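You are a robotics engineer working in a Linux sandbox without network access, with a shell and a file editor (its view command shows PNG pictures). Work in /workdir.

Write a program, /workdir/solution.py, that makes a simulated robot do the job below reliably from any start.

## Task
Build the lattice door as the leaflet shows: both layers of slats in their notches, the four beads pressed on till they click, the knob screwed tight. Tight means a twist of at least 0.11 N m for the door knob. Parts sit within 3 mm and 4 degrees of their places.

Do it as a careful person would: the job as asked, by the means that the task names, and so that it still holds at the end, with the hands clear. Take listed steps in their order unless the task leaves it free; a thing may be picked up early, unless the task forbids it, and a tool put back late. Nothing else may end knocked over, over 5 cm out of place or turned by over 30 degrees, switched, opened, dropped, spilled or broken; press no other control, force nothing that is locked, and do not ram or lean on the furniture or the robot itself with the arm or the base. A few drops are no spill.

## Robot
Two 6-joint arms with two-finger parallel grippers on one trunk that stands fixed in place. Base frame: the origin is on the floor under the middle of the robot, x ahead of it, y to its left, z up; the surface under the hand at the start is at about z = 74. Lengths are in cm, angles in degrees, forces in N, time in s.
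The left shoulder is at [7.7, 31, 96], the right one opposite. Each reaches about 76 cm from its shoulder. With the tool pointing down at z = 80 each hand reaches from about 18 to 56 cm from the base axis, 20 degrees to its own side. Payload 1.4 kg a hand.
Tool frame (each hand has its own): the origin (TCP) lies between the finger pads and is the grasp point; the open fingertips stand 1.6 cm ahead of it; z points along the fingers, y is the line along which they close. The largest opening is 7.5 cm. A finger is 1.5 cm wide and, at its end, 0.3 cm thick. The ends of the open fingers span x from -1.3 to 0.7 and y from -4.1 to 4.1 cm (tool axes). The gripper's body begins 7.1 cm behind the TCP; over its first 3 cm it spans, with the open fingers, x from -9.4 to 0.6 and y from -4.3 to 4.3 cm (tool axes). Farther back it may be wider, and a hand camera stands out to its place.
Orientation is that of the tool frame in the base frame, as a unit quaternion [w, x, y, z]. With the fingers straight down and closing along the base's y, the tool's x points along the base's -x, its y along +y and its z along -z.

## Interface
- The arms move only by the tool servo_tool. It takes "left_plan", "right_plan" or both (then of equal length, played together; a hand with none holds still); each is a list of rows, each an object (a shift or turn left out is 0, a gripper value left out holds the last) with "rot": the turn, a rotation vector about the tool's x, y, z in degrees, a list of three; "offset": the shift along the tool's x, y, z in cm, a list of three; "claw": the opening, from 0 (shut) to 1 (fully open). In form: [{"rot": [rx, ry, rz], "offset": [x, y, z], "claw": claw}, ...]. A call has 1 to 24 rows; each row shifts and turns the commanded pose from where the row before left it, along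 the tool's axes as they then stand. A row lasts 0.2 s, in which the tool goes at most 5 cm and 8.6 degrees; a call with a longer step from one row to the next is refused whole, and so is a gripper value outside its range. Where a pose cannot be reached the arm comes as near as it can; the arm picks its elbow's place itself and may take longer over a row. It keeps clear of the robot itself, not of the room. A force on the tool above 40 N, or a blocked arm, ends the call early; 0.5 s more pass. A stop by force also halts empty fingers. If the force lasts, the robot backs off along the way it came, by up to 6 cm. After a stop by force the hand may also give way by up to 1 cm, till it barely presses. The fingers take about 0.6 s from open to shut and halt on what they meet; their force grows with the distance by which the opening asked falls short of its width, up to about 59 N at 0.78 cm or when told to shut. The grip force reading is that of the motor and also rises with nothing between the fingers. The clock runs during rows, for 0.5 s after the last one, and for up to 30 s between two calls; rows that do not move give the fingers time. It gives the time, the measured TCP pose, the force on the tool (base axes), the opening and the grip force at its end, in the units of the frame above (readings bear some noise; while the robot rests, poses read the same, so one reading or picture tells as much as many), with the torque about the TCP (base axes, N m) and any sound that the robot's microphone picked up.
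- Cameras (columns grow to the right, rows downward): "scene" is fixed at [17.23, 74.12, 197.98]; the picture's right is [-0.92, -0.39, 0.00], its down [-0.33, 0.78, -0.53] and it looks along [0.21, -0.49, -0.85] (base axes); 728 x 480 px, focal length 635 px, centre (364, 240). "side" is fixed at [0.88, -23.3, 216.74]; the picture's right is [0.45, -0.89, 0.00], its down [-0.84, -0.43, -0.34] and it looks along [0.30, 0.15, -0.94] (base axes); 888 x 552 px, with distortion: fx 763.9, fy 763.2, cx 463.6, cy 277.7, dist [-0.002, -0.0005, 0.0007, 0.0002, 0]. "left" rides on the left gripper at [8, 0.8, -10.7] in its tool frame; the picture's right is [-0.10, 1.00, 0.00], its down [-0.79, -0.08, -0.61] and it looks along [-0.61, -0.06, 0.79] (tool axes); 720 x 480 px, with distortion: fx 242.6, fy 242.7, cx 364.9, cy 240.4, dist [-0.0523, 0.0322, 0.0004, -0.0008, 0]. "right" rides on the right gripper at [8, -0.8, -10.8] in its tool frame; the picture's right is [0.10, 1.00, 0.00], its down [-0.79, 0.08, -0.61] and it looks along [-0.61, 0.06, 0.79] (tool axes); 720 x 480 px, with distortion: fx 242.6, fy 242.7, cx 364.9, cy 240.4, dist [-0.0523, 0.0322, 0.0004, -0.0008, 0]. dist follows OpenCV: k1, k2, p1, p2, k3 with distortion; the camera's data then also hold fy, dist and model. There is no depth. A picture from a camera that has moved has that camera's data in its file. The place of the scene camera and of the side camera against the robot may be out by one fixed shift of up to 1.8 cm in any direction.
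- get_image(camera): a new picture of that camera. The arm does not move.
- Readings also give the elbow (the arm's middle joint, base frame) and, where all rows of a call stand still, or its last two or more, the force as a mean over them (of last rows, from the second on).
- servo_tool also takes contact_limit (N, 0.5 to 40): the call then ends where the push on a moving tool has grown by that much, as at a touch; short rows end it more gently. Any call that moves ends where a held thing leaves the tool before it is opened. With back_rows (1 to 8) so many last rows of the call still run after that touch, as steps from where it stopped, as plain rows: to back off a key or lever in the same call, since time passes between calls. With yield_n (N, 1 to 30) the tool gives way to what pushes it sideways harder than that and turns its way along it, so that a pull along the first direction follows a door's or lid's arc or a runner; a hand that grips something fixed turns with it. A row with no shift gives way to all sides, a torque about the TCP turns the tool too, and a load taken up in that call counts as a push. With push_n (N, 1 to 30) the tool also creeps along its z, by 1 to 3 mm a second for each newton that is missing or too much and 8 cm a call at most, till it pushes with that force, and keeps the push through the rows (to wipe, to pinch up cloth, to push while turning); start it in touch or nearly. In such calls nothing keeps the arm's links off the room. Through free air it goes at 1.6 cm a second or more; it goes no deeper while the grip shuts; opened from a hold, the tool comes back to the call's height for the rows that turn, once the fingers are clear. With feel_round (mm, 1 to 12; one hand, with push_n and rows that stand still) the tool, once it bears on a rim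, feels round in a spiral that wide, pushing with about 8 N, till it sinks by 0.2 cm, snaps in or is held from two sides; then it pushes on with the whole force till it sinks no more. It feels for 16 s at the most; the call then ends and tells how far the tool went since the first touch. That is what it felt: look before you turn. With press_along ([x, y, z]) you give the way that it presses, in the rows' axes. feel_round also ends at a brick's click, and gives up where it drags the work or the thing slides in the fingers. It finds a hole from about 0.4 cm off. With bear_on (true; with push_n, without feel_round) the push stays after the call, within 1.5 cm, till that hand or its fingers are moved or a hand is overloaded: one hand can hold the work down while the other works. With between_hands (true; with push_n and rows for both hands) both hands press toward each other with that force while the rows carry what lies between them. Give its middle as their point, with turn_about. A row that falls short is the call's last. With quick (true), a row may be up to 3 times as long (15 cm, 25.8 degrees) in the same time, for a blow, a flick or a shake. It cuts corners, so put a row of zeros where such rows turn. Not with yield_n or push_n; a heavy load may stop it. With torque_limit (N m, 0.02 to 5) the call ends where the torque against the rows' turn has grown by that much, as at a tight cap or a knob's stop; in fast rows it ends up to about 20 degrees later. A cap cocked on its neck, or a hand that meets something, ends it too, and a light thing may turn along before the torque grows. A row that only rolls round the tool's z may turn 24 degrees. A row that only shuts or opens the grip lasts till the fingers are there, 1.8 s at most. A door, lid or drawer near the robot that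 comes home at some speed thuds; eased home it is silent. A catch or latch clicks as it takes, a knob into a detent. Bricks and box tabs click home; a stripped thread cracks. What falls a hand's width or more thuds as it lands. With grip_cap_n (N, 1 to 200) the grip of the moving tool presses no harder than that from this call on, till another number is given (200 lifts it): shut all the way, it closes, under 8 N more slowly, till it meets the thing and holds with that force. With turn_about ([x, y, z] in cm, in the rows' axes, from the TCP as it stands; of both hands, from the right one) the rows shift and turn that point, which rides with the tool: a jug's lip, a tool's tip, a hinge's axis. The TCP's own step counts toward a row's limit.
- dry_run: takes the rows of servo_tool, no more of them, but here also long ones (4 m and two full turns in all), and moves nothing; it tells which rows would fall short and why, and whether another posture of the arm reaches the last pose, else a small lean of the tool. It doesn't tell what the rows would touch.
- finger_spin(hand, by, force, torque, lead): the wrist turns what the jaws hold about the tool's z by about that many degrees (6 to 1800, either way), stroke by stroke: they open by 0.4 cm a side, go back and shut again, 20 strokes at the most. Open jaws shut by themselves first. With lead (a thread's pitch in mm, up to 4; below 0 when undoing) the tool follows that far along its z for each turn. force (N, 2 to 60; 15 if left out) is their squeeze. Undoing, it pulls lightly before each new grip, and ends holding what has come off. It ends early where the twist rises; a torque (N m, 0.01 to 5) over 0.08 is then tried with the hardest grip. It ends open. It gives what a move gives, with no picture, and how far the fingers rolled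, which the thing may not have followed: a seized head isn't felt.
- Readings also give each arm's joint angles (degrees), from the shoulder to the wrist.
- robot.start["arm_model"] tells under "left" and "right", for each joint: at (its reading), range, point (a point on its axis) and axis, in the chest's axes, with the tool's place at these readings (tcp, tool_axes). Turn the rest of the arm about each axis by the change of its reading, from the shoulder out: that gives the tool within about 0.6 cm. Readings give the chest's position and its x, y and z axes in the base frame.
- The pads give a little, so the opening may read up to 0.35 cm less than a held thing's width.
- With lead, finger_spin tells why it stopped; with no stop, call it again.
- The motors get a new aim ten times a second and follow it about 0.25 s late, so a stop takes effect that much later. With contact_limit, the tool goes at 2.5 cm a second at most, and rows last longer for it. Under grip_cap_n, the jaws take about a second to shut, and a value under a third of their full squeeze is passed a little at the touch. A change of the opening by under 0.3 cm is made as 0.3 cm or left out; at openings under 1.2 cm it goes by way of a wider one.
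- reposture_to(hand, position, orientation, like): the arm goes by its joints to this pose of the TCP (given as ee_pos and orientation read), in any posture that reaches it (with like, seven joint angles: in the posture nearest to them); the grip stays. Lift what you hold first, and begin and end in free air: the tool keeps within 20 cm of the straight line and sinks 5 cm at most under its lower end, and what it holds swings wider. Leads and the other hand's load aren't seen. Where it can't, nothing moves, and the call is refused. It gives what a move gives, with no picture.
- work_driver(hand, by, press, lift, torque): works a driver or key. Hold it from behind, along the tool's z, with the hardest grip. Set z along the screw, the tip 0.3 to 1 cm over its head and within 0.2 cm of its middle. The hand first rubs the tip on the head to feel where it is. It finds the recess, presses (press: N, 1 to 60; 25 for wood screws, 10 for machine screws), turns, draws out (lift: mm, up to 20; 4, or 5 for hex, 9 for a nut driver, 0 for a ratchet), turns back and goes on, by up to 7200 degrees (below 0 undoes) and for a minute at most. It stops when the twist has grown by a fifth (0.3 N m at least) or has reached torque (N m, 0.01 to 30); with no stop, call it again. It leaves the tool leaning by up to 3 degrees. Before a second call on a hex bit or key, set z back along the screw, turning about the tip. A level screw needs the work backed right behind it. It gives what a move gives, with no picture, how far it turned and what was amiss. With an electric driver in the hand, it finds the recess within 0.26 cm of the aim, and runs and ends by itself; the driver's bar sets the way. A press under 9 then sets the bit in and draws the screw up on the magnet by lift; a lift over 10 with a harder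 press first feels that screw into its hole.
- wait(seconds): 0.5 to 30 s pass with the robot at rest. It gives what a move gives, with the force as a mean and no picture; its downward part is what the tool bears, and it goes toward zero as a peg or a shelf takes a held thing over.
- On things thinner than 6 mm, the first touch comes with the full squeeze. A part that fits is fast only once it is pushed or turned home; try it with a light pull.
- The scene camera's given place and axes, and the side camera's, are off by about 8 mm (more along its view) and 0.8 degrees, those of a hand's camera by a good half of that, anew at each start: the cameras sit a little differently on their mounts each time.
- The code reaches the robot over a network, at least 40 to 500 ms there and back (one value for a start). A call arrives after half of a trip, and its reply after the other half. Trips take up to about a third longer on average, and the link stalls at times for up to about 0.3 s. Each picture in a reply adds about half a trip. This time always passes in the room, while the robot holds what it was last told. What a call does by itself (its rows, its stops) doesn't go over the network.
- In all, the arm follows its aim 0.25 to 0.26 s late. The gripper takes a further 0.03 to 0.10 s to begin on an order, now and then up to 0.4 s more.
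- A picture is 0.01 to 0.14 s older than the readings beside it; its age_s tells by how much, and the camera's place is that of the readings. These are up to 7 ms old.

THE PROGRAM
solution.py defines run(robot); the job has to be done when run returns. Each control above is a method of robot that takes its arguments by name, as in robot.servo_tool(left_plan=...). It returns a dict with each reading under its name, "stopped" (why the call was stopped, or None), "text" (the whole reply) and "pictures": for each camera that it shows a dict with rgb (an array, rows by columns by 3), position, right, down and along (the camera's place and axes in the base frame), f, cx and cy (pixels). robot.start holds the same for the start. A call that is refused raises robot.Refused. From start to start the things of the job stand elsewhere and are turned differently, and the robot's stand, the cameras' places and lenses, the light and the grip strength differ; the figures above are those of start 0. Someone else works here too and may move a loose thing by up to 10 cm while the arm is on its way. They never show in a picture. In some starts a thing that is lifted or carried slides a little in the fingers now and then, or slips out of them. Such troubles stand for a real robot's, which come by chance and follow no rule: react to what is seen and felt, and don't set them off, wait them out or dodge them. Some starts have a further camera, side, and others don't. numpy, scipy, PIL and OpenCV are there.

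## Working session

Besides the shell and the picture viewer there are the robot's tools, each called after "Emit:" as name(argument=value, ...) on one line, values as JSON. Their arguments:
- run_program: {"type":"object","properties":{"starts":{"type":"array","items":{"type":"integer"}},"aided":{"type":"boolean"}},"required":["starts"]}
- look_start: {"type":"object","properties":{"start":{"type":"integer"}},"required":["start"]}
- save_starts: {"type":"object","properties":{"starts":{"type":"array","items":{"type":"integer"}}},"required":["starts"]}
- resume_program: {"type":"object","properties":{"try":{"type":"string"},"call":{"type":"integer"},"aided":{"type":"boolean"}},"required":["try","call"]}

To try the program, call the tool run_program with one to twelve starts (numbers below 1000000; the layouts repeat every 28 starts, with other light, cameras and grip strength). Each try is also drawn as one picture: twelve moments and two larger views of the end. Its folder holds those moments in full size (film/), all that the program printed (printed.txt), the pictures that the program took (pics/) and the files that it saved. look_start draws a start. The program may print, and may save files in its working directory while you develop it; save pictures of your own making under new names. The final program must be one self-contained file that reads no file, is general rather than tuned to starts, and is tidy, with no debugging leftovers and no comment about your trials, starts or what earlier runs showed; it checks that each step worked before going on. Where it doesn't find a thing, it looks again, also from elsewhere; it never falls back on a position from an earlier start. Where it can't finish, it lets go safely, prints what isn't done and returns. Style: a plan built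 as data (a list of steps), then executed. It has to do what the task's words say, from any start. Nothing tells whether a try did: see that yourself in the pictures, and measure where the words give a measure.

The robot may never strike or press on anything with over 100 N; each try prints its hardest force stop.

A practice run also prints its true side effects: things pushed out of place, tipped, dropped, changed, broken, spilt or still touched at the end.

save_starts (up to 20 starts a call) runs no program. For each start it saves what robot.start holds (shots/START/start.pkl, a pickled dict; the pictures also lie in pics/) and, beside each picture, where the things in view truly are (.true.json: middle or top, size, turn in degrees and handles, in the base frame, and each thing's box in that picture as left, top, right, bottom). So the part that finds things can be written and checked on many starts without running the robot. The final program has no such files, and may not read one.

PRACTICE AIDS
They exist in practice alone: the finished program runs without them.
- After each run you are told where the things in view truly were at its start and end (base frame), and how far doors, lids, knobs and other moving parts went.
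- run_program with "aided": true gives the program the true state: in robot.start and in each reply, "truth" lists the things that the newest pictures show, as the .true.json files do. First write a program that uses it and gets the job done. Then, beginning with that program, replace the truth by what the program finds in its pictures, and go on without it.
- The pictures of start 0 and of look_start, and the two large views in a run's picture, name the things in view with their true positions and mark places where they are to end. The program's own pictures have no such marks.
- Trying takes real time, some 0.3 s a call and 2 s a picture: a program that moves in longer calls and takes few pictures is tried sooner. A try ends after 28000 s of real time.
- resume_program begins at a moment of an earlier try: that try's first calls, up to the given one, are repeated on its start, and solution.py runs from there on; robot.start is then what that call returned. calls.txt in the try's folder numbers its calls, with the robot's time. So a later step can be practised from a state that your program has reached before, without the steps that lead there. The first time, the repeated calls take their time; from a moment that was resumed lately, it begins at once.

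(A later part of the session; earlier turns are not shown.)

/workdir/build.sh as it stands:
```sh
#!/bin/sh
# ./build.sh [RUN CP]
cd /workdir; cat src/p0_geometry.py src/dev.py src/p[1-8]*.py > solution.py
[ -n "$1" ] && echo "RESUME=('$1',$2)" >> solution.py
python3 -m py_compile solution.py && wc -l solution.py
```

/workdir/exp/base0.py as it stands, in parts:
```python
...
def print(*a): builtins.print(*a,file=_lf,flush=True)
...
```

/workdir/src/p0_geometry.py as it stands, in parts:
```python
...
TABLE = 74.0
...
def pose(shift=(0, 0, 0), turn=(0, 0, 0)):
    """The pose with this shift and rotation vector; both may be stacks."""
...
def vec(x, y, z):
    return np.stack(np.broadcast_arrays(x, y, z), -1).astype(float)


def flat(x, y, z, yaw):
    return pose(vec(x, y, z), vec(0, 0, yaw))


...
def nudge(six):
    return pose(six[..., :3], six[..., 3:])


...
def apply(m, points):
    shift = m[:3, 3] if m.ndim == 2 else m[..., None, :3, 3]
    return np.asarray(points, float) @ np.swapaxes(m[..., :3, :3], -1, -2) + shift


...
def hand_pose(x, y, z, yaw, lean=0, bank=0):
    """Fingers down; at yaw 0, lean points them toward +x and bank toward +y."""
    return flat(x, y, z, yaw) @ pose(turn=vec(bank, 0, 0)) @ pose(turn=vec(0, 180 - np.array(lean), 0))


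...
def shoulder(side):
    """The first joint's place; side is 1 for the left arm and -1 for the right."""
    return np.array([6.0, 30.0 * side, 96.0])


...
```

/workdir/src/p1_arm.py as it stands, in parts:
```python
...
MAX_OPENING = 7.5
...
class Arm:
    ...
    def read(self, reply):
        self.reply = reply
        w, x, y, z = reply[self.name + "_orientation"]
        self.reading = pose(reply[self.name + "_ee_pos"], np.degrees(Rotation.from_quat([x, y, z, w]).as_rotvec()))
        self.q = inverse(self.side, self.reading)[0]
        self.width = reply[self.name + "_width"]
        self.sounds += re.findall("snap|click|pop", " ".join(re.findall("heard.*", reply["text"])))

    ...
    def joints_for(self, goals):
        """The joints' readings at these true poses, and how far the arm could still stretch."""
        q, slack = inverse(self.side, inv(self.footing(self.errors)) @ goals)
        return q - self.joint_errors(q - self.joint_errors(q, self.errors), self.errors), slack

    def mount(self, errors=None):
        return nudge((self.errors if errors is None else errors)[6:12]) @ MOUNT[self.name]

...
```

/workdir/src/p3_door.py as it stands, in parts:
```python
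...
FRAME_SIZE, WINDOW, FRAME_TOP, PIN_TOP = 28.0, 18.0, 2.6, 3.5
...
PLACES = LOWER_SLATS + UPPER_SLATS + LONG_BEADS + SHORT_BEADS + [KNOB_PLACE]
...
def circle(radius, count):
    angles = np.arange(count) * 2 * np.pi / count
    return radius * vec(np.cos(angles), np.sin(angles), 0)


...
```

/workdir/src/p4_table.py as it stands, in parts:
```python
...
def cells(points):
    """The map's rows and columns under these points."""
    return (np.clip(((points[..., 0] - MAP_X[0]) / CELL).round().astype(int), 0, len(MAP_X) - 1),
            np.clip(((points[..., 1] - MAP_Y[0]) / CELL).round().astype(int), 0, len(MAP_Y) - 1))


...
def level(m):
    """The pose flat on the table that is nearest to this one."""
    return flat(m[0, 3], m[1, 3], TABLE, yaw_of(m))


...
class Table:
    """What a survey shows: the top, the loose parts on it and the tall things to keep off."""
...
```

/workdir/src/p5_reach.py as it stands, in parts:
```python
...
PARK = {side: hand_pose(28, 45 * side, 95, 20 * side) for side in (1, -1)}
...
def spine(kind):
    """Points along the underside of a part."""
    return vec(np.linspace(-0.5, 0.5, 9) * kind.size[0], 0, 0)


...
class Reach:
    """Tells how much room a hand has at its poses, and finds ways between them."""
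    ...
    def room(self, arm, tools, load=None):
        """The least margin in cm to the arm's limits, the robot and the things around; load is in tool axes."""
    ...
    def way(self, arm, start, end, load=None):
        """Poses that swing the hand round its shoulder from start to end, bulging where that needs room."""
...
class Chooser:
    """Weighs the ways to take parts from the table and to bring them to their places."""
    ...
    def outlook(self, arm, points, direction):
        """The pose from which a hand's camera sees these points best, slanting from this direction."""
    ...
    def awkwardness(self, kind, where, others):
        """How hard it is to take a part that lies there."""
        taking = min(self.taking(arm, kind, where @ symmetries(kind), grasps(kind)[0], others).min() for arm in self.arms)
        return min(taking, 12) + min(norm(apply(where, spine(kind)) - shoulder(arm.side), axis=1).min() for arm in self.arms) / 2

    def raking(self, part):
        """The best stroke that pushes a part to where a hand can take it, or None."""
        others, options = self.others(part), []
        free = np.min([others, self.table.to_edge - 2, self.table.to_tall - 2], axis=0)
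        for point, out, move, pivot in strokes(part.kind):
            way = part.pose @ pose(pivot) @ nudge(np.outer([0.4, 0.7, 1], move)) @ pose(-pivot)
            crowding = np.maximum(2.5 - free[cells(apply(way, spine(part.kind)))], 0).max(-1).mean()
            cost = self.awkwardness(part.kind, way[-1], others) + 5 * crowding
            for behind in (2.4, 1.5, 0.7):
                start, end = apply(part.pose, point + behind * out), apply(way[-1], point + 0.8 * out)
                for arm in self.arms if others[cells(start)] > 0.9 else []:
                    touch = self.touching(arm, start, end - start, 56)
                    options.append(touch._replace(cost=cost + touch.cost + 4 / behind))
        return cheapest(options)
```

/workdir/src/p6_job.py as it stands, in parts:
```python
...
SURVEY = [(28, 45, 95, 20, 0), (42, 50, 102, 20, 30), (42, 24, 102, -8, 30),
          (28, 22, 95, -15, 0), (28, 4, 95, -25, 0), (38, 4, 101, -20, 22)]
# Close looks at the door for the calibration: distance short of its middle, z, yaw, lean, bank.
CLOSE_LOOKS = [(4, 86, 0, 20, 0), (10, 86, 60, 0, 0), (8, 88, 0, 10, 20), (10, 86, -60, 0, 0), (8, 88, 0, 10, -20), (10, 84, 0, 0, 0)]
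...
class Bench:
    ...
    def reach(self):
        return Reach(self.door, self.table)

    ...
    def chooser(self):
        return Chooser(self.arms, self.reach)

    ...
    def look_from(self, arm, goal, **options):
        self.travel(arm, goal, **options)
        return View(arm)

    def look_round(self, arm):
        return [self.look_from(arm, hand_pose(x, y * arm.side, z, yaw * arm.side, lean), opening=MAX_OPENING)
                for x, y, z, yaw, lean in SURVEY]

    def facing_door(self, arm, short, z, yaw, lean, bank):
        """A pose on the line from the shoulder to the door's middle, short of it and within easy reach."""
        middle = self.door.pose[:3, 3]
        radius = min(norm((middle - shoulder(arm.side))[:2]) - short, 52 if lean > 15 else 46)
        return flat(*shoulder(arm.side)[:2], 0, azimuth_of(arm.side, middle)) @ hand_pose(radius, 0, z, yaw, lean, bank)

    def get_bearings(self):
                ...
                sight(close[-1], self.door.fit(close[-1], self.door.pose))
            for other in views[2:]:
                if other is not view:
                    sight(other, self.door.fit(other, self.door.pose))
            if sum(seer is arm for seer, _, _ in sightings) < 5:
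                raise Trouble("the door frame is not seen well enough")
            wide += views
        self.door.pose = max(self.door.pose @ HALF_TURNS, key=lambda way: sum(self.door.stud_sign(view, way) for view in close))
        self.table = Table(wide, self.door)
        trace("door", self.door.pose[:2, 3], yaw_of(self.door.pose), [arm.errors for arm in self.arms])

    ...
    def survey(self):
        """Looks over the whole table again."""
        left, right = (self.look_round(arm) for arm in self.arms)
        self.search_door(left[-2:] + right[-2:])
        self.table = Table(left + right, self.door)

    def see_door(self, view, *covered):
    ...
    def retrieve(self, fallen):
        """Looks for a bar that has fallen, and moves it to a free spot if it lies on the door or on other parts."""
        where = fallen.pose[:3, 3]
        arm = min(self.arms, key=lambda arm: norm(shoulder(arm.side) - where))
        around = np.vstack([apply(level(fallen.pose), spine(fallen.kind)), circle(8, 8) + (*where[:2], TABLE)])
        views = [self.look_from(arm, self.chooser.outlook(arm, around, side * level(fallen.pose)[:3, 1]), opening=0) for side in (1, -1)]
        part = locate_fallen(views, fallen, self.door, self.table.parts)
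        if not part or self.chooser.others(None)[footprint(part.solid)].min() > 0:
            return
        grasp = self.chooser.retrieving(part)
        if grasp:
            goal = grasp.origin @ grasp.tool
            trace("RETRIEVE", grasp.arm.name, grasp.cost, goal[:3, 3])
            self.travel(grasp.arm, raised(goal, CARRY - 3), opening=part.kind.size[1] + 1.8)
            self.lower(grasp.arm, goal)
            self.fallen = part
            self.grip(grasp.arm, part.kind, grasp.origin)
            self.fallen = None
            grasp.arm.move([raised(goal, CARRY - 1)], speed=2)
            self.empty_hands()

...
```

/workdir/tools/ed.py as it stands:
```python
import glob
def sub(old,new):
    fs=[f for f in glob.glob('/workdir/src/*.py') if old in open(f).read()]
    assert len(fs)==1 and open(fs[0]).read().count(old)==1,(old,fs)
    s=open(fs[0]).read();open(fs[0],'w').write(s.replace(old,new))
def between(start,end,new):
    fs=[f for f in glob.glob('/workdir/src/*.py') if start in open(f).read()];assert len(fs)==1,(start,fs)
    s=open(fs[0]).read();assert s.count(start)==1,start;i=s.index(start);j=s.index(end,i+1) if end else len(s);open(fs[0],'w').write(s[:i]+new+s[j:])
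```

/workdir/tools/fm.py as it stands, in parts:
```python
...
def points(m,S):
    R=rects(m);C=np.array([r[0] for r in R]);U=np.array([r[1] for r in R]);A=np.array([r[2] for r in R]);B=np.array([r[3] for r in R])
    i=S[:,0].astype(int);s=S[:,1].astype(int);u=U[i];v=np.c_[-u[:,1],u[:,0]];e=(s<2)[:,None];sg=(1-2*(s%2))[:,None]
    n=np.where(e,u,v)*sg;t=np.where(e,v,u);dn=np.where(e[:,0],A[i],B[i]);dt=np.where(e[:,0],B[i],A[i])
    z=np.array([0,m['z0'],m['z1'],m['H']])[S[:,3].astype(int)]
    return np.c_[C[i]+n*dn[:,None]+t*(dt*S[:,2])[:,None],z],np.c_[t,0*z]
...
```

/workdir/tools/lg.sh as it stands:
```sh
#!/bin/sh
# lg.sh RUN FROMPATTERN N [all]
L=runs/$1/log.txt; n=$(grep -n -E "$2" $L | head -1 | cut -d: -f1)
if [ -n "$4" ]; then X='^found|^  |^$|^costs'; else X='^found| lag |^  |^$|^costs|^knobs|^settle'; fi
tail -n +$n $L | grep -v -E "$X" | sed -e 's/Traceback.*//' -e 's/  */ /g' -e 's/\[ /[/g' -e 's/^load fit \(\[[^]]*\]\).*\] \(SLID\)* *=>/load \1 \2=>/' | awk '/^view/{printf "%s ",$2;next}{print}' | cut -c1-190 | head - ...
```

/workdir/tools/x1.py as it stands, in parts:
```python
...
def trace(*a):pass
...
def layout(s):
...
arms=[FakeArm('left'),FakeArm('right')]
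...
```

```bash
cd /workdir; cat > /tmp/e.py <<'E'
exec(open('/workdir/tools/ed.py').read())
sub('''# Close looks at the door for''','''SECOND_SURVEY = [(38, 20, 92, 60, 0), (52, 40, 92, 50, 0), (54, 34, 92, -60, 0), (50, 14, 92, -85, 0)]
# Close looks at the door for''')
sub('''    def look_round(self, arm):
        return [self.look_from(arm, hand_pose(x, y * arm.side, z, yaw * arm.side, lean), opening=MAX_OPENING)
                for x, y, z, yaw, lean in SURVEY]
''','''    def look_round(self, arm, round_=SURVEY):
        goals = [hand_pose(x, y * arm.side, z, yaw * arm.side, lean) for x, y, z, yaw, lean in round_]
        return [self.look_from(arm, goal, opening=MAX_OPENING) for goal in goals
                if round_ is SURVEY or self.reach.room(arm, goal) > 0]

    def map_table(self, views):
        """Finds the parts in these pictures, and in more from elsewhere if some are missing."""
        self.table = Table(views, self.door)
        if len(self.table.parts) + len(self.door.filled) + bool(self.unfinished) < len(PLACES):
            trace("SECOND SURVEY", len(self.table.parts))
            self.table = Table(views + [view for arm in self.arms for view in self.look_round(arm, SECOND_SURVEY)], self.door)
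''')
sub("        self.table = Table(wide, self.door)\n","        self.map_table(wide)\n")
sub("        self.table = Table(left + right, self.door)\n","        self.map_table(left + right)\n")
E
python3 /tmp/e.py; cat > tools/z5.py <<'E'
exec(open('tools/x1.py').read().split("if __name__")[0])
door,table=layout(22);R=Reach(door,table)
for p in SURVEY+SECOND_SURVEY:
    g=hand_pose(*p);print(p,R.room(arms[0],g),arms[0].joints_for(g)[0],(g@arms[0].mount())[:3,3])
E
python3 tools/z5.py; cat tools/y2.py; sh tools/lg.sh 030_start50 'RAKE' 30 | grep -E "RAKE|=====|TROUB"
```

```text
(28, 45, 95, 20, 0) 5.105316602026932 [-32.27   8.14 102.77  68.68  90.54 -12.17] [ 20.23  43.   105.72]
(42, 50, 102, 20, 30) 8.462643118459912 [-30.09  12.95  83.36  53.35  85.42  -8.91] [ 30.2   46.54 107.29]
(42, 24, 102, -8, 30) 10.866305519757617 [ 9.5   2.35 95.64 51.4  90.66  1.47] [ 29.96  26.48 107.29]
(28, 22, 95, -15, 0) 5.307199281302824 [ 19.03   1.49 110.12  68.08  89.67   4.12] [ 20.49  24.82 105.72]
(28, 4, 95, -25, 0) 3.550627734509353 [46.77 23.93 82.15 73.35 89.26 21.87] [ 21.1    8.08 105.72]
(38, 4, 101, -20, 22) 5.863229751909135 [39.82 21.2  72.51 64.78 96.79 18.79] [ 27.54   8.64 107.95]
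(38, 20, 92, 60, 0) 6.685497093937767 [10.11 17.55 98.24 63.94 89.82 70.21] [ 33.33  13.48 102.72]
(52, 40, 92, 50, 0) -4.780296279415154 [-15.41  67.74  13.63  98.34  90.27  34.69] [ 46.27  34.39 102.72]
(54, 34, 92, -60, 0) -4.8410766882953835 [ -0.3   67.59  13.63  98.52  90.   -60.2 ] [ 50.69  41.3  102.72]
(50, 14, 92, -85, 0) -1.4489251842752016 [ 24.57  56.64  34.67  88.35  89.58 -60.34] [ 50.08  22.02 102.72]
exec(open('tools/x1.py').read().split("if __name__")[0])
for s in (0,3,6,8,10,13,21,22,24,25,26,27):
    door,table=layout(s);ch=Chooser(arms,Reach(door,table))
    for p in list(table.parts):
        if min(ch.taking(a,p.kind,p.pose@symmetries(p.kind),grasps(p.kind)[0],ch.others(p)).min() for a in arms)<np.inf:continue
        keepers=[q for q in table.parts if q is p or (BARS+KNOBS).index(q.kind)>BARS.index(p.kind)]
        t2=Table.__new__(Table);t2.__dict__.update(table.__dict__);t2.parts=keepers;c2=Chooser(arms,Reach(door,t2));t0=time.time()
        if c2.transfer(p,None): print(s,p.kind.name,'takeable');continue
        t=c2.raking(p)
        if not t: print(s,'NONE');continue
        tip=apply(t.tool,(0,0,TIP))
        print(s,p.kind.name,t.arm.name,'%.1f'%t.cost,'tip',apply(inv(p.pose),tip),'shift',inv(p.pose)[:3,:3]@t.shift,'tilt %.0f'%np.degrees(np.arccos(-t.tool[2,2])),'room %.1f'%c2.reach.room(t.arm,t.tool),'%.1fs'%(time.time()-t0))
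RAKE left Kind(name='short slat', size=(12.6, 1.8, 0.9)) 37.02 [65.9 16.78 75.56] [0.4 -0.09 -0.91] [-3.87 -10.93 0. ]
TROUBLE lay one upper short slat bench, place))
===== upper short slat [5.66 5.66] short slat [63.6 8.48]
RAKE left Kind(name='short slat', size=(12.6, 1.8, 0.9)) 37.38 [67.32 12.19 75.33] [0.62 -0.18 -0.77] [-8.25 1.64 0. ]
TROUBLE lay one upper short slat 868, in carry_out
TROUBLE lay one upper short slat 868, in carry_out
TROUBLE lay one upper short slat 868, in carry_out
TROUBLE lay one upper short slat 868, in carry_out
TROUBLE lay one upper short slat 868, in carry_out
```

```bash
cd /workdir; cat > /tmp/e.py <<'E'
exec(open('/workdir/tools/ed.py').read())
sub('''SECOND_SURVEY = [(38, 20, 92, 60, 0), (52, 40, 92, 50, 0), (54, 34, 92, -60, 0), (50, 14, 92, -85, 0)]
''','')
between('''    def look_round(self, arm''','''    def facing_door''','''    def look_round(self, arm):
        return [self.look_from(arm, hand_pose(x, y * arm.side, z, yaw * arm.side, lean), opening=MAX_OPENING)
                for x, y, z, yaw, lean in SURVEY]

    def look_at(self, points, direction):
        """A close picture of these points by the nearer hand, slanting from this direction."""
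        arm = min(self.arms, key=lambda arm: norm(shoulder(arm.side) - points.mean(0)))
        return self.look_from(arm, self.chooser.outlook(arm, points, direction), opening=0)

    def map_table(self, views):
        """Finds the parts in these pictures; if some are missing, looks behind the frame's rails as well."""
        self.table = Table(views, self.door)
        if len(self.table.parts) + len(self.door.filled) + bool(self.unfinished) < len(PLACES):
            trace("SECOND SURVEY", len(self.table.parts))
            strip = vec(FRAME_SIZE / 2 + 2, np.linspace(-12, 12, 5), 0)
            sides = self.door.pose @ flat(0, 0, 0, [0, 90, 180, 270])
            self.table = Table(views + [self.look_at(apply(side, strip), side[:3, 0]) for side in sides], self.door)

''')
sub('''        where = fallen.pose[:3, 3]
        arm = min(self.arms, key=lambda arm: norm(shoulder(arm.side) - where))
        around = np.vstack([apply(level(fallen.pose), spine(fallen.kind)), circle(8, 8) + (*where[:2], TABLE)])
        views = [self.look_from(arm, self.chooser.outlook(arm, around, side * level(fallen.pose)[:3, 1]), opening=0) for side in (1, -1)]
''','''        where = level(fallen.pose)
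        around = apply(where, np.vstack([spine(fallen.kind), circle(8, 8)]))
        views = [self.look_at(around, side * where[:3, 1]) for side in (1, -1)]
''')
sub('''            way = part.pose @ pose(pivot) @ nudge(np.outer([0.4, 0.7, 1], move)) @ pose(-pivot)
            crowding = np.maximum(2.5 - free[cells(apply(way, spine(part.kind)))], 0).max(-1).mean()
            cost = self.awkwardness(part.kind, way[-1], others) + 5 * crowding
''','''            way = part.pose @ pose(pivot) @ nudge(np.outer([0.4, 0.7, 1], move)) @ pose(-pivot)
            unturned = pose(apply(way[-1], point) - apply(part.pose, point)) @ part.pose
            crowding = np.maximum(2.5 - free[cells(apply(np.array([*way, unturned]), spine(part.kind)))], 0).max(-1)
            cost = self.awkwardness(part.kind, way[-1], others) + 5 * crowding[:-1].mean() + 2 * crowding[-1]
''')
E
python3 /tmp/e.py; cat > tools/z5.py <<'E'
exec(open('tools/x1.py').read().split("if __name__")[0])
def trace(*a):print(a)
door,table=layout(22);door.pose[0,3]=44.5;ch=Chooser(arms,Reach(door,table))
for a in arms:a.aim=PARK[a.side]
strip = vec(FRAME_SIZE / 2 + 2, np.linspace(-12, 12, 5), 0)
for side in door.pose @ flat(0, 0, 0, [0, 90, 180, 270]):
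    P=apply(side,strip);arm=min(arms,key=lambda arm: norm(shoulder(arm.side) - P.mean(0)))
    g=ch.outlook(arm,P,side[:3,0]);print(P.mean(0),(g@arm.mount())[:3,3],ch.reach.room(arm,g))
E
python3 tools/z5.py; python3 tools/y2.py; python3 tools/x1.py
```

```text
('outlook', np.float64(17.336123008687593), np.float64(1.0), np.float64(0.03644043599925976), np.float64(138.0036577792117))
[60.41 -0.94 74.  ] [ 58.86 -22.61  93.8 ] 2.06249539527028
('outlook', np.float64(7.939904819274126), np.float64(1.0), np.float64(0.609664104287371), np.float64(99.07804884619182))
[46.17 16.65 74.  ] [47.83 27.07 91.29] 7.244122288057899
('outlook', np.float64(6.942793232453941), np.float64(1.0), np.float64(0.6148465951815728), np.float64(18.5376571361621))
[28.59  2.41 74.  ] [18.12  4.48 91.29] 3.451290191076758
('outlook', np.float64(7.517395935904895), np.float64(1.0), np.float64(0.6507993119112858), np.float64(104.86389401198554))
[ 42.83 -15.18  74.  ] [ 41.87 -24.47  88.36] 14.763734811854487
0 short slat left 48.1 tip [-4.8  1.6  0.1] shift [ 3.45 -9.27  0.  ] tilt 52 room 0.4 0.7s
3 short slat left 29.0 tip [-4.8  3.3  0.1] shift [  3.45 -10.97   0.  ] tilt 28 room 3.7 0.7s
6 medium slat left 49.0 tip [ 8.8 -3.3  0.1] shift [-7.05 17.21  0.  ] tilt 44 room 0.9 0.8s
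8 short slat left 39.1 tip [-4.8 -3.3  0.1] shift [0.01 5.07 0.  ] tilt 40 room 3.1 0.7s
10 short slat right 37.3 tip [-4.8  3.3  0.1] shift [  3.45 -10.97   0.  ] tilt 44 room 1.3 0.7s
13 short bead right 29.8 tip [7.25 3.6  0.1 ] shift [ -5.39 -14.94   0.  ] tilt 36 room 3.8 0.7s
21 short bead takeable
22 short slat left 38.5 tip [ 8.7 -0.   0.1] shift [-11.6   0.    0. ] tilt 28 room 1.8 0.7s
24 short slat right 33.1 tip [-4.8 -3.3  0.1] shift [ 3.45 10.97  0.  ] tilt 36 room 3.0 0.7s
24 short bead left 30.6 tip [-7.25  3.6   0.1 ] shift [  5.39 -14.94   0.  ] tilt 36 room 3.8 0.7s
25 short slat left 39.7 tip [4.8 3.3 0.1] shift [ -3.45 -10.97   0.  ] tilt 32 room 2.1 0.7s
25 short slat right 36.2 tip [-4.8  3.3  0.1] shift [  3.45 -10.97   0.  ] tilt 48 room 2.2 0.7s
26 short slat left 37.1 tip [4.8 3.3 0.1] shift [-0.01 -5.07  0.  ] tilt 32 room 2.9 0.7s
26 short slat right 39.4 tip [ 4.8 -3.3  0.1] shift [-3.45 10.97  0.  ] tilt 44 room 1.8 0.6s
27 long bead right 31.5 tip [ 9.7 -3.6  0.1] shift [-3.08 14.06  0.  ] tilt 36 room 3.4 0.7s
0 short slat [77.7 22.3] r 70.1..74.6 rel -69  door [55.72 -5.55] gap 10.9 15
3 short slat [59.6 39.6] r 54.0..55.7 rel -82  door [44.85  2.58] gap 4.7 15
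6 medium slat [73.4 20.4] r 66.1..71.5 rel -75  door [ 54.1  -10.15] gap 2.2 15
8 short slat [73.7 24.8] r 62.9..73.1 rel 35  door [54.19 -4.05] gap 3.5 15
10 short slat [ 72.1 -28.4] r 65.9..66.9 rel -85  door [42.   -3.45] gap 9.2 15
13 short bead [ 59.2 -54.4] r 56.8..61.4 rel 75  door [51.42  1.25] gap 7.6 15
15 short slat [22.9 31.7] r 17.0..18.2 rel -89  door [34.29  0.55] gap 4.2 15
21 short bead [ 73.7 -54.2] r 63.6..80.3 rel -17  door [53.51 -7.55] gap 3.9 15
22 short slat [63.6  8.3] r 61.6..61.9 rel -89  door [41.55  0.74] gap 4.5 15
24 short slat [ 66.5 -33.1] r 57.9..63.8 rel 62  door [51.7   1.25] gap 1.9 15
24 short bead [60.2 52.5] r 56.8..61.7 rel -74  door [51.7   1.25] gap 7.9 15
25 short slat [67.6 41.9] r 61.9..64.2 rel 79  door [56.52  6.45] gap 4.4 15
25 short slat [ 69.  -17.4] r 64.0..65.1 rel 85  door [56.52  6.45] gap 2.5 15
26 short slat [70. 25.] r 60.8..68.0 rel 55  door [56.16 -5.11] gap 3.3 15
26 short slat [ 70.5 -52.2] r 64.9..71.9 rel -56  door [56.16 -5.11] gap 8.9 15
27 long bead [ 62.7 -27. ] r 56.8..57.9 rel 90  door [36.55 -3.2 ] gap 2.2 15
```

```bash
cd /workdir; ./build.sh
```

```text
1908 solution.py
```

Emit:
run_program(starts=[56,59,62,78,43,47,55,53,54,49], aided=true)

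```text
start 56: the program ran to its end; ended at 2670 s after 1398 calls; force stops 0; side effects: none; picture: runs/031_start56/film.png
truly, at the start (base frame, cm): door frame middle [55.7, -5.9, 75.8], turned -94.0 degrees; long slat middle [52.1, 13.9, 74.4], turned 4.0 degrees; medium slat middle [46.2, 19.6, 74.4], turned -3.0 degrees; medium slat middle [54.2, 26.1, 74.4], turned 1.0 degrees; short slat middle [38.6, 36.2, 74.4], turned 56.0 degrees; short slat middle [77.7, 22.3, 74.4], turned -75.0 degrees; long slat middle [55.8, -25.9, 74.4], turned -2.0 degrees; medium slat middle [56.7, -33.0, 74.4], turned 6.0 degrees; medium slat middle [33.5, -17.5, 74.4], turned 82.0 degrees; short slat middle [42.7, -38.3, 74.4], turned -175.0 degrees; short slat middle [62.6, -38.4, 74.4], turned 5.0 degrees; long bead middle [60.1, 48.3, 74.5], turned -10.0 degrees; short bead middle [53.7, 31.4, 74.5], turned 87.0 degrees; long bead middle [53.0, -43.0, 74.5], turned 0.0 degrees; short bead middle [44.6, -52.4, 74.5], turned -54.0 degrees; door knob middle [36.7, 0.7, 75.2], turned -68.0 degrees
truly, at the end (base frame, cm): door frame middle [43.8, -4.1, 75.8], turned -95.0 degrees; long slat middle [43.8, -3.8, 75.2], turned -50.0 degrees; medium slat middle [46.8, -1.2, 75.2], turned -50.0 degrees; medium slat middle [41.2, -0.7, 76.1], turned 40.0 degrees; short slat middle [49.9, 1.4, 75.2], turned -50.0 degrees; short slat middle [49.0, -9.9, 76.1], turned 41.0 degrees; long slat middle [43.8, -3.8, 76.1], turned 41.0 degrees; medium slat middle [46.5, -6.8, 76.1], turned 40.0 degrees; medium slat middle [40.8, -6.4, 75.2], turned 131.0 degrees; short slat middle [37.8, -8.9, 75.2], turned 130.0 degrees; short slat middle [38.6, 2.3,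 76.1], turned 40.0 degrees; long bead middle [33.9, -3.0, 77.1], turned -94.0 degrees; short bead middle [44.7, 6.2, 77.1], turned 85.0 degrees; long bead middle [53.8, -4.6, 77.1], turned 85.0 degrees; short bead middle [43.0, -13.7, 77.1], turned -95.0 degrees; door knob middle [42.6, -27.4, 75.2], turned -50.0 degrees
draw the frame near: the medium slat has slid in the fingers
lay one lower short slat: the short slat has slid in the fingers
screw the knob tight: no hand can bring a knob to its place
screw the knob tight: no hand can bring a knob to its place
screw the knob tight: no hand can bring a knob to its place
screw the knob tight: no hand can bring a knob to its place
screw the knob tight: no hand can bring a knob to its place
screw the knob tight: no hand can bring a knob to its place
Not done: screw the knob tight

start 59: the program ran to its end; ended at 1358 s after 813 calls; force stops 0; side effects: none; picture: runs/031_start59/film.png
truly, at the start (base frame, cm): door frame middle [45.2, 2.6, 75.8], turned 3.0 degrees; long slat middle [42.2, 23.0, 74.4], turned -6.0 degrees; medium slat middle [37.7, 29.6, 74.4], turned 2.0 degrees; medium slat middle [44.6, 34.6, 74.4], turned -3.0 degrees; short slat middle [39.3, 55.2, 74.4], turned 73.0 degrees; short slat middle [59.6, 39.6, 74.4], turned -72.0 degrees; long slat middle [48.4, -21.7, 74.4], turned 10.0 degrees; medium slat middle [32.9, -30.3, 74.4], turned -170.0 degrees; medium slat middle [24.8, 4.5, 74.4], turned 102.0 degrees; short slat middle [25.8, -15.2, 74.4], turned -84.0 degrees; short slat middle [59.8, -30.1, 74.4], turned -24.0 degrees; long bead middle [36.1, 45.3, 74.5], turned -1.0 degrees; short bead middle [55.5, 51.3, 74.5], turned 101.0 degrees; long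 bead middle [43.3, -48.5, 74.5], turned -5.0 degrees; short bead middle [47.6, -38.1, 74.5], turned -78.0 degrees; door knob middle [27.8, 39.0, 75.2], turned 53.0 degrees
truly, at the end (base frame, cm): door frame middle [42.1, 2.3, 75.8], turned 4.0 degrees; long slat middle [41.8, 2.3, 76.1], turned -42.0 degrees; medium slat middle [38.7, 4.9, 75.2], turned 49.0 degrees; medium slat middle [44.4, 5.3, 76.1], turned -42.0 degrees; short slat middle [35.7, 7.6, 75.2], turned 49.0 degrees; short slat middle [47.1, 8.3, 76.1], turned -41.0 degrees; long slat middle [41.7, 2.3, 75.2], turned 49.0 degrees; medium slat middle [39.1, -0.7, 76.1], turned 139.0 degrees; medium slat middle [44.8, -0.4, 75.2], turned 48.0 degrees; short slat middle [47.7, -3.0, 75.2], turned -131.0 degrees; short slat middle [36.5, -3.7, 76.1], turned -41.0 degrees; long bead middle [41.2, 12.2, 77.1], turned 3.0 degrees; short bead middle [51.8, 2.9, 77.1], turned 4.0 degrees; long bead middle [42.4, -7.7, 77.1], turned 3.0 degrees; short bead middle [31.8, 1.6, 77.1], turned 3.0 degrees; door knob middle [29.0, 1.5, 78.3], turned -34.0 degrees
lay one lower short slat: the fingers missed the short slat
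lay one upper medium slat: the medium slat has slid in the fingers
The lattice door is built.

start 62: the program ran to its end; ended at 3586 s after 2173 calls; force stops 0; side effects: none; picture: runs/031_start62/film.png
truly, at the start (base frame, cm): door frame middle [54.1, -10.5, 75.8], turned -90.0 degrees; long slat middle [37.1, 40.9, 74.4], turned 87.0 degrees; medium slat middle [73.4, 20.4, 74.4], turned 97.0 degrees; medium slat middle [44.1, 18.3, 74.4], turned -1.0 degrees; short slat middle [47.8, 42.8, 74.4], turned 27.0 degrees; short slat middle [63.4, 23.6, 74.4], turned -7.0 degrees; long slat middle [57.1, -29.3, 74.4], turned 0.0 degrees; medium slat middle [50.5, -33.7, 74.4], turned -4.0 degrees; medium slat middle [55.0, -40.4, 74.4], turned -2.0 degrees; short slat middle [34.1, -25.3, 74.4], turned 79.0 degrees; short slat middle [53.7, -49.6, 74.4], turned 63.0 degrees; long bead middle [53.0, 28.0, 74.5], turned 0.0 degrees; short bead middle [63.4, 34.6, 74.5], turned -85.0 degrees; long bead middle [40.1, -55.1, 74.5], turned 61.0 degrees; short bead middle [67.6, -55.0, 74.5], turned -117.0 degrees; door knob middle [46.2, 9.8, 75.2], turned 100.0 degrees
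truly, at the end (base frame, cm): door frame middle [44.3, -9.3, 75.8], turned -90.0 degrees; long slat middle [44.2, -8.9, 75.2], turned -45.0 degrees; medium slat middle [62.3, 3.5, 74.4], turned 117.0 degrees; medium slat middle [47.1, -6.1, 75.2], turned -45.0 degrees; short slat middle [50.0, -3.3, 75.2], turned -46.0 degrees; short slat middle [44.4, 19.7, 74.4], turned -1.0 degrees; long slat middle [44.2, -9.0, 76.1], turned 45.0 degrees; medium slat middle [41.4, -11.7, 75.2], turned -45.0 degrees; medium slat middle [41.4, -6.1, 76.1], turned 45.0 degrees; short slat middle [38.5, -14.6, 75.2], turned -45.0 degrees; short slat middle [53.7, -49.6, 74.4], turned 63.0 degrees; long bead middle [53.0, 28.0, 74.5], turned 0.0 degrees; short bead middle [63.4, 34.6, 74.5], turned -85.0 degrees; long bead middle [40.1, -55.1, 74.5], turned 61.0 degrees; short bead middle [67.6, -55.0, 74.5], turned -117.0 degrees; door knob middle [46.2, 9.8, 75.2], turned 100.0 degrees
find the frame and the parts: the door frame has moved
lay one lower medium slat: the medium slat has slid in the fingers
lay one lower short slat: the fingers missed the short slat
lay one lower short slat: the short slat has slid in the fingers
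lay one upper medium slat: no hand can bring a medium slat to its place
lay one upper medium slat: no hand can bring a medium slat to its place
lay one upper medium slat: no hand can bring a medium slat to its place
lay one upper medium slat: no hand can bring a medium slat to its place
lay one upper medium slat: no hand can bring a medium slat to its place
lay one upper medium slat: no hand can bring a medium slat to its place
Not done: lay one upper medium slat; lay one upper short slat; lay one upper short slat; press on one long bead; press on one long bead; press on one short bead; press on one short bead; bring the stud within reach; screw the knob tight

start 78: the program ran to its end; ended at 1317 s after 770 calls; force stops 0; side effects: none; picture: runs/031_start78/film.png
truly, at the start (base frame, cm): door frame middle [41.9, 0.7, 75.8], turned -6.0 degrees; long slat middle [51.7, 24.2, 74.4], turned 1.0 degrees; medium slat middle [68.7, 32.3, 74.4], turned 178.0 degrees; medium slat middle [45.6, 28.7, 74.4], turned -1.0 degrees; short slat middle [41.2, 33.0, 74.4], turned -3.0 degrees; short slat middle [63.6, 8.3, 74.4], turned 70.0 degrees; long slat middle [43.6, -22.5, 74.4], turned -1.0 degrees; medium slat middle [30.3, -35.7, 74.4], turned -95.0 degrees; medium slat middle [44.7, -28.1, 74.4], turned 178.0 degrees; short slat middle [40.9, -37.5, 74.4], turned -17.0 degrees; short slat middle [64.5, -28.0, 74.4], turned 3.0 degrees; long bead middle [49.0, 37.7, 74.5], turned 3.0 degrees; short bead middle [68.5, 46.3, 74.5], turned -117.0 degrees; long bead middle [58.5, -52.3, 74.5], turned 25.0 degrees; short bead middle [61.5, -38.1, 74.5], turned -95.0 degrees; door knob middle [41.5, 53.9, 75.2], turned 113.0 degrees
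truly, at the end (base frame, cm): door frame middle [41.5, 0.9, 75.8], turned -6.0 degrees; long slat middle [41.1, 0.9, 76.1], turned -51.0 degrees; medium slat middle [44.3, 3.4, 76.1], turned 129.0 degrees; medium slat middle [38.6, 4.1, 75.2], turned 39.0 degrees; short slat middle [36.1, 7.1, 75.2], turned 39.0 degrees; short slat middle [47.4, 5.9, 76.1], turned 129.0 degrees; long slat middle [41.1, 0.9, 75.2], turned 39.0 degrees; medium slat middle [38.0, -1.7, 76.1], turned 129.0 degrees; medium slat middle [43.7, -2.2, 75.2], turned -141.0 degrees; short slat middle [46.1, -5.4, 75.2], turned 39.0 degrees; short slat middle [34.9, -4.2, 76.1], turned 129.0 degrees; long bead middle [42.2, 10.8, 77.1], turned -7.0 degrees; short bead middle [51.1, -0.2, 77.1], turned 174.0 degrees; long bead middle [40.1, -9.0, 77.1], turned -6.0 degrees; short bead middle [31.2, 2.0, 77.1], turned -6.0 degrees; door knob middle [28.4, 2.3, 78.3], turned -23.0 degrees
lay one upper medium slat: the fingers missed the medium slat
press on one short bead: the short bead has slid in the fingers
The lattice door is built.

start 43: the program ran to its end; ended at 2327 s after 1443 calls; force stops 0; side effects: none; picture: runs/031_start43/film.png
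truly, at the start (base frame, cm): door frame middle [34.3, 0.2, 75.8], turned -89.0 degrees; long slat middle [38.8, 17.6, 74.4], turned 1.0 degrees; medium slat middle [41.4, 24.3, 74.4], turned -1.0 degrees; medium slat middle [39.0, 28.5, 74.4], turned 0.0 degrees; short slat middle [22.9, 31.7, 74.4], turned 97.0 degrees; short slat middle [59.2, 32.2, 74.4], turned 173.0 degrees; long slat middle [30.2, -19.1, 74.4], turned -178.0 degrees; medium slat middle [36.4, -23.7, 74.4], turned 4.0 degrees; medium slat middle [34.1, -28.6, 74.4], turned -2.0 degrees; short slat middle [56.7, -50.8, 74.4], turned -27.0 degrees; short slat middle [52.4, -30.0, 74.4], turned 12.0 degrees; long bead middle [41.1, 39.3, 74.5], turned 177.0 degrees; short bead middle [33.2, 54.2, 74.5], turned 141.0 degrees; long bead middle [36.2, -38.3, 74.5], turned 0.0 degrees; short bead middle [43.4, -43.0, 74.5], turned -88.0 degrees; door knob middle [21.8, 43.4, 75.2], turned 179.0 degrees
truly, at the end (base frame, cm): door frame middle [33.7, -1.9, 75.8], turned -91.0 degrees; long slat middle [33.7, -1.5, 76.1], turned -136.0 degrees; medium slat middle [31.0, 1.4, 76.1], turned -136.0 degrees; medium slat middle [36.6, 1.3, 75.2], turned -46.0 degrees; short slat middle [28.2, 4.2, 76.1], turned -136.0 degrees; short slat middle [39.5, 4.0, 75.2], turned 134.0 degrees; long slat middle [33.7, -1.6, 75.2], turned -46.0 degrees; medium slat middle [30.9, -4.3, 75.2], turned 134.0 degrees; medium slat middle [36.5, -4.4, 76.1], turned 44.0 degrees; short slat middle [39.3, -7.3, 76.1], turned 44.0 degrees; short slat middle [28.0, -7.1, 75.2], turned -47.0 degrees; long bead middle [31.1, 13.7, 74.5], turned 179.0 degrees; short bead middle [33.2, 54.2, 74.5], turned 141.0 degrees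; long bead middle [43.7, -1.8, 77.1], turned 88.0 degrees; short bead middle [43.4, -43.0, 74.5], turned -88.0 degrees; door knob middle [21.8, 43.4, 75.2], turned 179.0 degrees
press on one long bead: the long bead does not click
press on one long bead: no hand can bring a long bead to its place
press on one long bead: no hand can bring a long bead to its place
press on one long bead: no hand can bring a long bead to its place
press on one long bead: no long bead is to be seen
press on one long bead: no long bead is to be seen
Not done: press on one long bead; press on one short bead; press on one short bead; bring the stud within reach; screw the knob tight

start 47: the program ran to its end; ended at 1803 s after 998 calls; force stops 0; side effects: lattice frame on the floor; lattice slat00 on the floor; lattice slat01 on the floor; lattice slat02 on the floor; lattice slat03 on the floor; lattice slat04 on the floor; picture: runs/031_start47/film.png
truly, at the start (base frame, cm): door frame middle [46.3, -8.8, 75.8], turned -179.0 degrees; long slat middle [50.1, 12.5, 74.4], turned -5.0 degrees; medium slat middle [28.8, 3.7, 74.4], turned 90.0 degrees; medium slat middle [52.9, 18.4, 74.4], turned -3.0 degrees; short slat middle [30.7, 25.9, 74.4], turned 119.0 degrees; short slat middle [65.8, 23.7, 74.4], turned 0.0 degrees; long slat middle [45.9, -28.3, 74.4], turned 6.0 degrees; medium slat middle [48.8, -34.2, 74.4], turned 5.0 degrees; medium slat middle [66.7, -41.6, 74.4], turned 10.0 degrees; short slat middle [47.4, -40.8, 74.4], turned 0.0 degrees; short slat middle [65.9, -59.4, 74.4], turned 1.0 degrees; long bead middle [48.0, 28.0, 74.5], turned 0.0 degrees; short bead middle [61.4, 38.7, 74.5], turned 80.0 degrees; long bead middle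 [48.0, -48.0, 74.5], turned 0.0 degrees; short bead middle [50.3, -52.4, 74.5], turned -87.0 degrees; door knob middle [43.4, 23.7, 75.2], turned 173.0 degrees
truly, at the end (base frame, cm): door frame middle [27.8, -130.1, 1.9], turned 166.0 degrees; long slat middle [28.0, -130.2, 1.4], turned 31.0 degrees; medium slat middle [24.6, -132.2, 2.3], turned -59.0 degrees; medium slat middle [30.1, -133.5, 1.4], turned 31.0 degrees; short slat middle [21.2, -134.4, 2.3], turned -59.0 degrees; short slat middle [32.2, -137.0, 1.4], turned 31.0 degrees; long slat middle [28.0, -130.2, 2.3], turned -59.0 degrees; medium slat middle [31.4, -128.1, 2.3], turned -59.0 degrees; medium slat middle [25.9, -126.7, 1.4], turned 31.0 degrees; short slat middle [34.9, -126.0, 2.3], turned -59.0 degrees; short slat middle [23.9, -123.3, 1.4], turned 31.0 degrees; long bead middle [25.7, -139.9, 0.5], turned -14.0 degrees; short bead middle [18.4, -127.8, 0.5], turned -14.0 degrees; long bead middle [30.5, -120.4, 0.5], turned -14.0 degrees; short bead middle [37.8, -132.5, 0.5], turned -14.0 degrees; door knob middle [43.4, 23.7, 75.2], turned 173.0 degrees
lay one upper long slat: the upper long slat does not lie in its notches
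lay one upper long slat: the long slat has slid in the fingers
lay one upper medium slat: stopped in row 6 (left hand): the held thing left the tool; the commanded pose is now the measured one
lay one upper short slat: the upper short slat does not lie in its notches
bring the stud within reach: the door frame is not to be seen
bring the stud within reach: the door frame is not to be seen
bring the stud within reach: the door frame is not to be seen
bring the stud within reach: the door frame is not to be seen
bring the stud within reach: the door frame is not to be seen
bring the stud within reach: the door frame is not to be seen
Not done: bring the stud within reach; screw the knob tight

start 55: the program ran to its end; ended at 1725 s after 905 calls; force stops 0; side effects: none; picture: runs/031_start55/film.png
truly, at the start (base frame, cm): door frame middle [36.2, -3.2, 75.8], turned -180.0 degrees; long slat middle [47.7, 14.6, 74.4], turned -1.0 degrees; medium slat middle [41.0, 19.0, 74.4], turned 0.0 degrees; medium slat middle [24.3, 34.7, 74.4], turned -95.0 degrees; short slat middle [47.5, 49.3, 74.4], turned 62.0 degrees; short slat middle [42.1, 26.3, 74.4], turned 161.0 degrees; long slat middle [40.6, -24.6, 74.4], turned 1.0 degrees; medium slat middle [43.8, -28.9, 74.4], turned 2.0 degrees; medium slat middle [45.1, -33.5, 74.4], turned -3.0 degrees; short slat middle [35.5, -42.6, 74.4], turned -139.0 degrees; short slat middle [48.2, -57.5, 74.4], turned -149.0 degrees; long bead middle [50.3, 34.1, 74.5], turned -179.0 degrees; short bead middle [48.0, 38.2, 74.5], turned -90.0 degrees; long bead middle [62.7, -27.0, 74.5], turned 93.0 degrees; short bead middle [54.1, -44.5, 74.5], turned -71.0 degrees; door knob middle [29.8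, 26.1, 75.2], turned -42.0 degrees
truly, at the end (base frame, cm): door frame middle [35.9, -12.4, 75.8], turned -180.0 degrees; long slat middle [36.2, -12.4, 75.2], turned -135.0 degrees; medium slat middle [33.4, -9.6, 75.2], turned -135.0 degrees; medium slat middle [33.4, -15.2, 76.1], turned -45.0 degrees; short slat middle [41.8, -6.7, 76.1], turned -45.0 degrees; short slat middle [30.5, -6.7, 75.2], turned -135.0 degrees; long slat middle [36.2, -12.4, 76.1], turned -45.0 degrees; medium slat middle [39.0, -9.5, 76.1], turned -45.0 degrees; medium slat middle [39.0, -15.2, 75.2], turned 45.0 degrees; short slat middle [30.5, -18.0, 76.1], turned 135.0 degrees; short slat middle [41.9, -18.0, 75.2], turned -135.0 degrees; long bead middle [36.2, -22.4, 77.1], turned -180.0 degrees; short bead middle [26.2, -12.4, 77.1], turned -180.0 degrees; long bead middle [36.2, -2.4, 77.1], turned -180.0 degrees; short bead middle [46.2, -12.4, 77.1], turned 0.0 degrees; door knob middle [49.0, -12.4, 78.3], turned 156.0 degrees
lay one upper long slat: the fingers missed the long slat
screw the knob tight: stopped in row 9 (right hand): the held thing left the tool; the commanded pose is now the measured one
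screw the knob tight: no knob is to be seen
screw the knob tight: no knob is to be seen
screw the knob tight: no knob is to be seen
screw the knob tight: no knob is to be seen
screw the knob tight: no knob is to be seen
Not done: screw the knob tight

start 53: the program ran to its end; ended at 1233 s after 742 calls; force stops 0; side effects: none; picture: runs/031_start53/film.png
truly, at the start (base frame, cm): door frame middle [56.5, 6.1, 75.8], turned -94.0 degrees; long slat middle [55.4, 24.8, 74.4], turned -2.0 degrees; medium slat middle [52.1, 29.1, 74.4], turned -2.0 degrees; medium slat middle [52.3, 34.1, 74.4], turned -1.0 degrees; short slat middle [48.9, 39.7, 74.4], turned 5.0 degrees; short slat middle [67.6, 41.9, 74.4], turned -90.0 degrees; long slat middle [50.8, -13.5, 74.4], turned 5.0 degrees; medium slat middle [52.2, -18.6, 74.4], turned -1.0 degrees; medium slat middle [50.0, -23.1, 74.4], turned 2.0 degrees; short slat middle [37.3, 5.7, 74.4], turned -101.0 degrees; short slat middle [69.0, -17.4, 74.4], turned -84.0 degrees; long bead middle [49.8, 45.8, 74.5], turned -171.0 degrees; short bead middle [56.4, 61.3, 74.5], turned 75.0 degrees; long bead middle [46.6, -39.8, 74.5], turned 94.0 degrees; short bead middle [61.2, -39.6, 74.5], turned -134.0 degrees; door knob middle [34.1, 33.3, 75.2], turned 136.0 degrees
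truly, at the end (base frame, cm): door frame middle [44.7, 6.5, 75.8], turned -93.0 degrees; long slat middle [44.7, 6.9, 75.2], turned -48.0 degrees; medium slat middle [47.7, 9.5, 75.2], turned -48.0 degrees; medium slat middle [41.7, 4.2, 75.2], turned -48.0 degrees; short slat middle [38.8, 1.5, 75.2], turned -48.0 degrees; short slat middle [60.1, 44.5, 74.4], turned -102.0 degrees; long slat middle [44.7, 6.8, 76.1], turned 42.0 degrees; medium slat middle [47.4, 3.9, 76.1], turned 42.0 degrees; medium slat middle [42.0, 9.8, 76.1], turned 42.0 degrees; short slat middle [50.6, 12.3, 75.2], turned -48.0 degrees; short slat middle [39.3, 12.7, 76.1], turned -138.0 degrees; long bead middle [48.5, 46.0, 74.5], turned -168.0 degrees; short bead middle [56.4, 61.3, 74.5], turned 75.0 degrees; long bead middle [46.6, -39.8, 74.5], turned 94.0 degrees; short bead middle [61.2, -39.6, 74.5], turned -134.0 degrees; door knob middle [34.1, 33.3, 75.2], turned 136.0 degrees
lay one lower short slat: the fingers missed the short slat
lay one lower short slat: the short slat has slid in the fingers
lay one upper short slat: no short slat is to be seen
lay one upper short slat: no short slat is to be seen
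lay one upper short slat: no short slat is to be seen
lay one upper short slat: no short slat is to be seen
lay one upper short slat: no short slat is to be seen
lay one upper short slat: no short slat is to be seen
Not done: lay one upper short slat; press on one long bead; press on one long bead; press on one short bead; press on one short bead; bring the stud within reach; screw the knob tight

start 54: the program ran to its end; ended at 1359 s after 768 calls; force stops 0; side effects: none; picture: runs/031_start54/film.png
truly, at the start (base frame, cm): door frame middle [56.5, -5.2, 75.8], turned -15.0 degrees; long slat middle [53.0, 14.5, 74.4], turned 0.0 degrees; medium slat middle [51.4, 18.5, 74.4], turned -2.0 degrees; medium slat middle [52.9, 24.0, 74.4], turned 3.0 degrees; short slat middle [49.2, 41.3, 74.4], turned -8.0 degrees; short slat middle [70.0, 25.0, 74.4], turned -129.0 degrees; long slat middle [53.0, -24.5, 74.4], turned 0.0 degrees; medium slat middle [50.7, -28.5, 74.4], turned 177.0 degrees; medium slat middle [72.4, -34.4, 74.4], turned 158.0 degrees; short slat middle [41.4, -55.0, 74.4], turned 113.0 degrees; short slat middle [70.5, -52.2, 74.4], turned 105.0 degrees; long bead middle [56.6, 34.5, 74.5], turned 4.0 degrees; short bead middle [64.7, 47.9, 74.5], turned 101.0 degrees; long bead middle [48.9, -41.3, 74.5], turned 4.0 degrees; short bead middle [55.4, -57.2, 74.5], turned 180.0 degrees; door knob middle [35.9, 49.4, 75.2], turned -171.0 degrees
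truly, at the end (base frame, cm): door frame middle [45.2, -1.8, 75.8], turned -17.0 degrees; long slat middle [44.8, -1.7, 76.1], turned -62.0 degrees; medium slat middle [42.9, 1.8, 75.2], turned 28.0 degrees; medium slat middle [41.3, -3.6, 76.1], turned -62.0 degrees; short slat middle [41.0, 5.3, 75.2], turned 28.0 degrees; short slat middle [37.8, -5.5, 76.1], turned 118.0 degrees; long slat middle [44.9, -1.7, 75.2], turned 28.0 degrees; medium slat middle [46.7, -5.3, 75.2], turned -152.0 degrees; medium slat middle [48.4, 0.2, 76.1], turned 118.0 degrees; short slat middle [48.7, -8.8, 75.2], turned -151.0 degrees; short slat middle [51.9, 2.1, 76.1], turned 118.0 degrees; long bead middle [47.7, 7.8, 77.1], turned -17.0 degrees; short bead middle [35.3, 1.1, 77.1], turned -17.0 degrees; long bead middle [42.0, -11.3, 77.1], turned -17.0 degrees; short bead middle [54.5, -4.6, 77.1], turned -17.0 degrees; door knob middle [32.6, 1.9, 78.3], turned -7.0 degrees
The lattice door is built.

start 49: the program ran to its end; ended at 1342 s after 788 calls; force stops 0; side effects: none; picture: runs/031_start49/film.png
truly, at the start (base frame, cm): door frame middle [53.5, -7.9, 75.8], turned -91.0 degrees; long slat middle [49.3, 12.0, 74.4], turned -7.0 degrees; medium slat middle [42.1, 45.6, 74.4], turned -10.0 degrees; medium slat middle [56.8, 18.5, 74.4], turned 7.0 degrees; short slat middle [33.4, 29.0, 74.4], turned 95.0 degrees; short slat middle [61.0, 23.0, 74.4], turned 0.0 degrees; long slat middle [50.7, -29.1, 74.4], turned -3.0 degrees; medium slat middle [52.1, -34.3, 74.4], turned 2.0 degrees; medium slat middle [54.0, -38.5, 74.4], turned 0.0 degrees; short slat middle [47.5, -48.1, 74.4], turned 2.0 degrees; short slat middle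 [66.0, -43.4, 74.4], turned 13.0 degrees; long bead middle [53.5, 27.7, 74.5], turned 5.0 degrees; short bead middle [68.1, 43.0, 74.5], turned 69.0 degrees; long bead middle [45.6, -54.2, 74.5], turned -7.0 degrees; short bead middle [73.7, -54.2, 74.5], turned 53.0 degrees; door knob middle [40.1, 34.8, 75.2], turned -175.0 degrees
truly, at the end (base frame, cm): door frame middle [44.2, -6.9, 75.8], turned -92.0 degrees; long slat middle [44.3, -6.6, 75.2], turned -47.0 degrees; medium slat middle [47.2, -3.9, 75.2], turned -47.0 degrees; medium slat middle [41.3, -9.3, 75.2], turned -47.0 degrees; short slat middle [38.8, -0.7, 76.1], turned 43.0 degrees; short slat middle [50.2, -1.2, 75.2], turned -47.0 degrees; long slat middle [44.2, -6.6, 76.1], turned 43.0 degrees; medium slat middle [41.5, -3.7, 76.1], turned 43.0 degrees; medium slat middle [47.0, -9.5, 76.1], turned 43.0 degrees; short slat middle [38.3, -12.0, 75.2], turned -47.0 degrees; short slat middle [49.7, -12.5, 76.1], turned 43.0 degrees; long bead middle [34.3, -6.2, 77.1], turned -92.0 degrees; short bead middle [44.6, 3.4, 77.1], turned 88.0 degrees; long bead middle [54.2, -6.9, 77.1], turned 88.0 degrees; short bead middle [43.9, -16.6, 77.1], turned 88.0 degrees; door knob middle [44.7, 6.2, 78.3], turned -82.0 degrees
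lay one upper medium slat: the medium slat has slid in the fingers
press on one short bead: the short bead has slid in the fingers
The lattice door is built.
```

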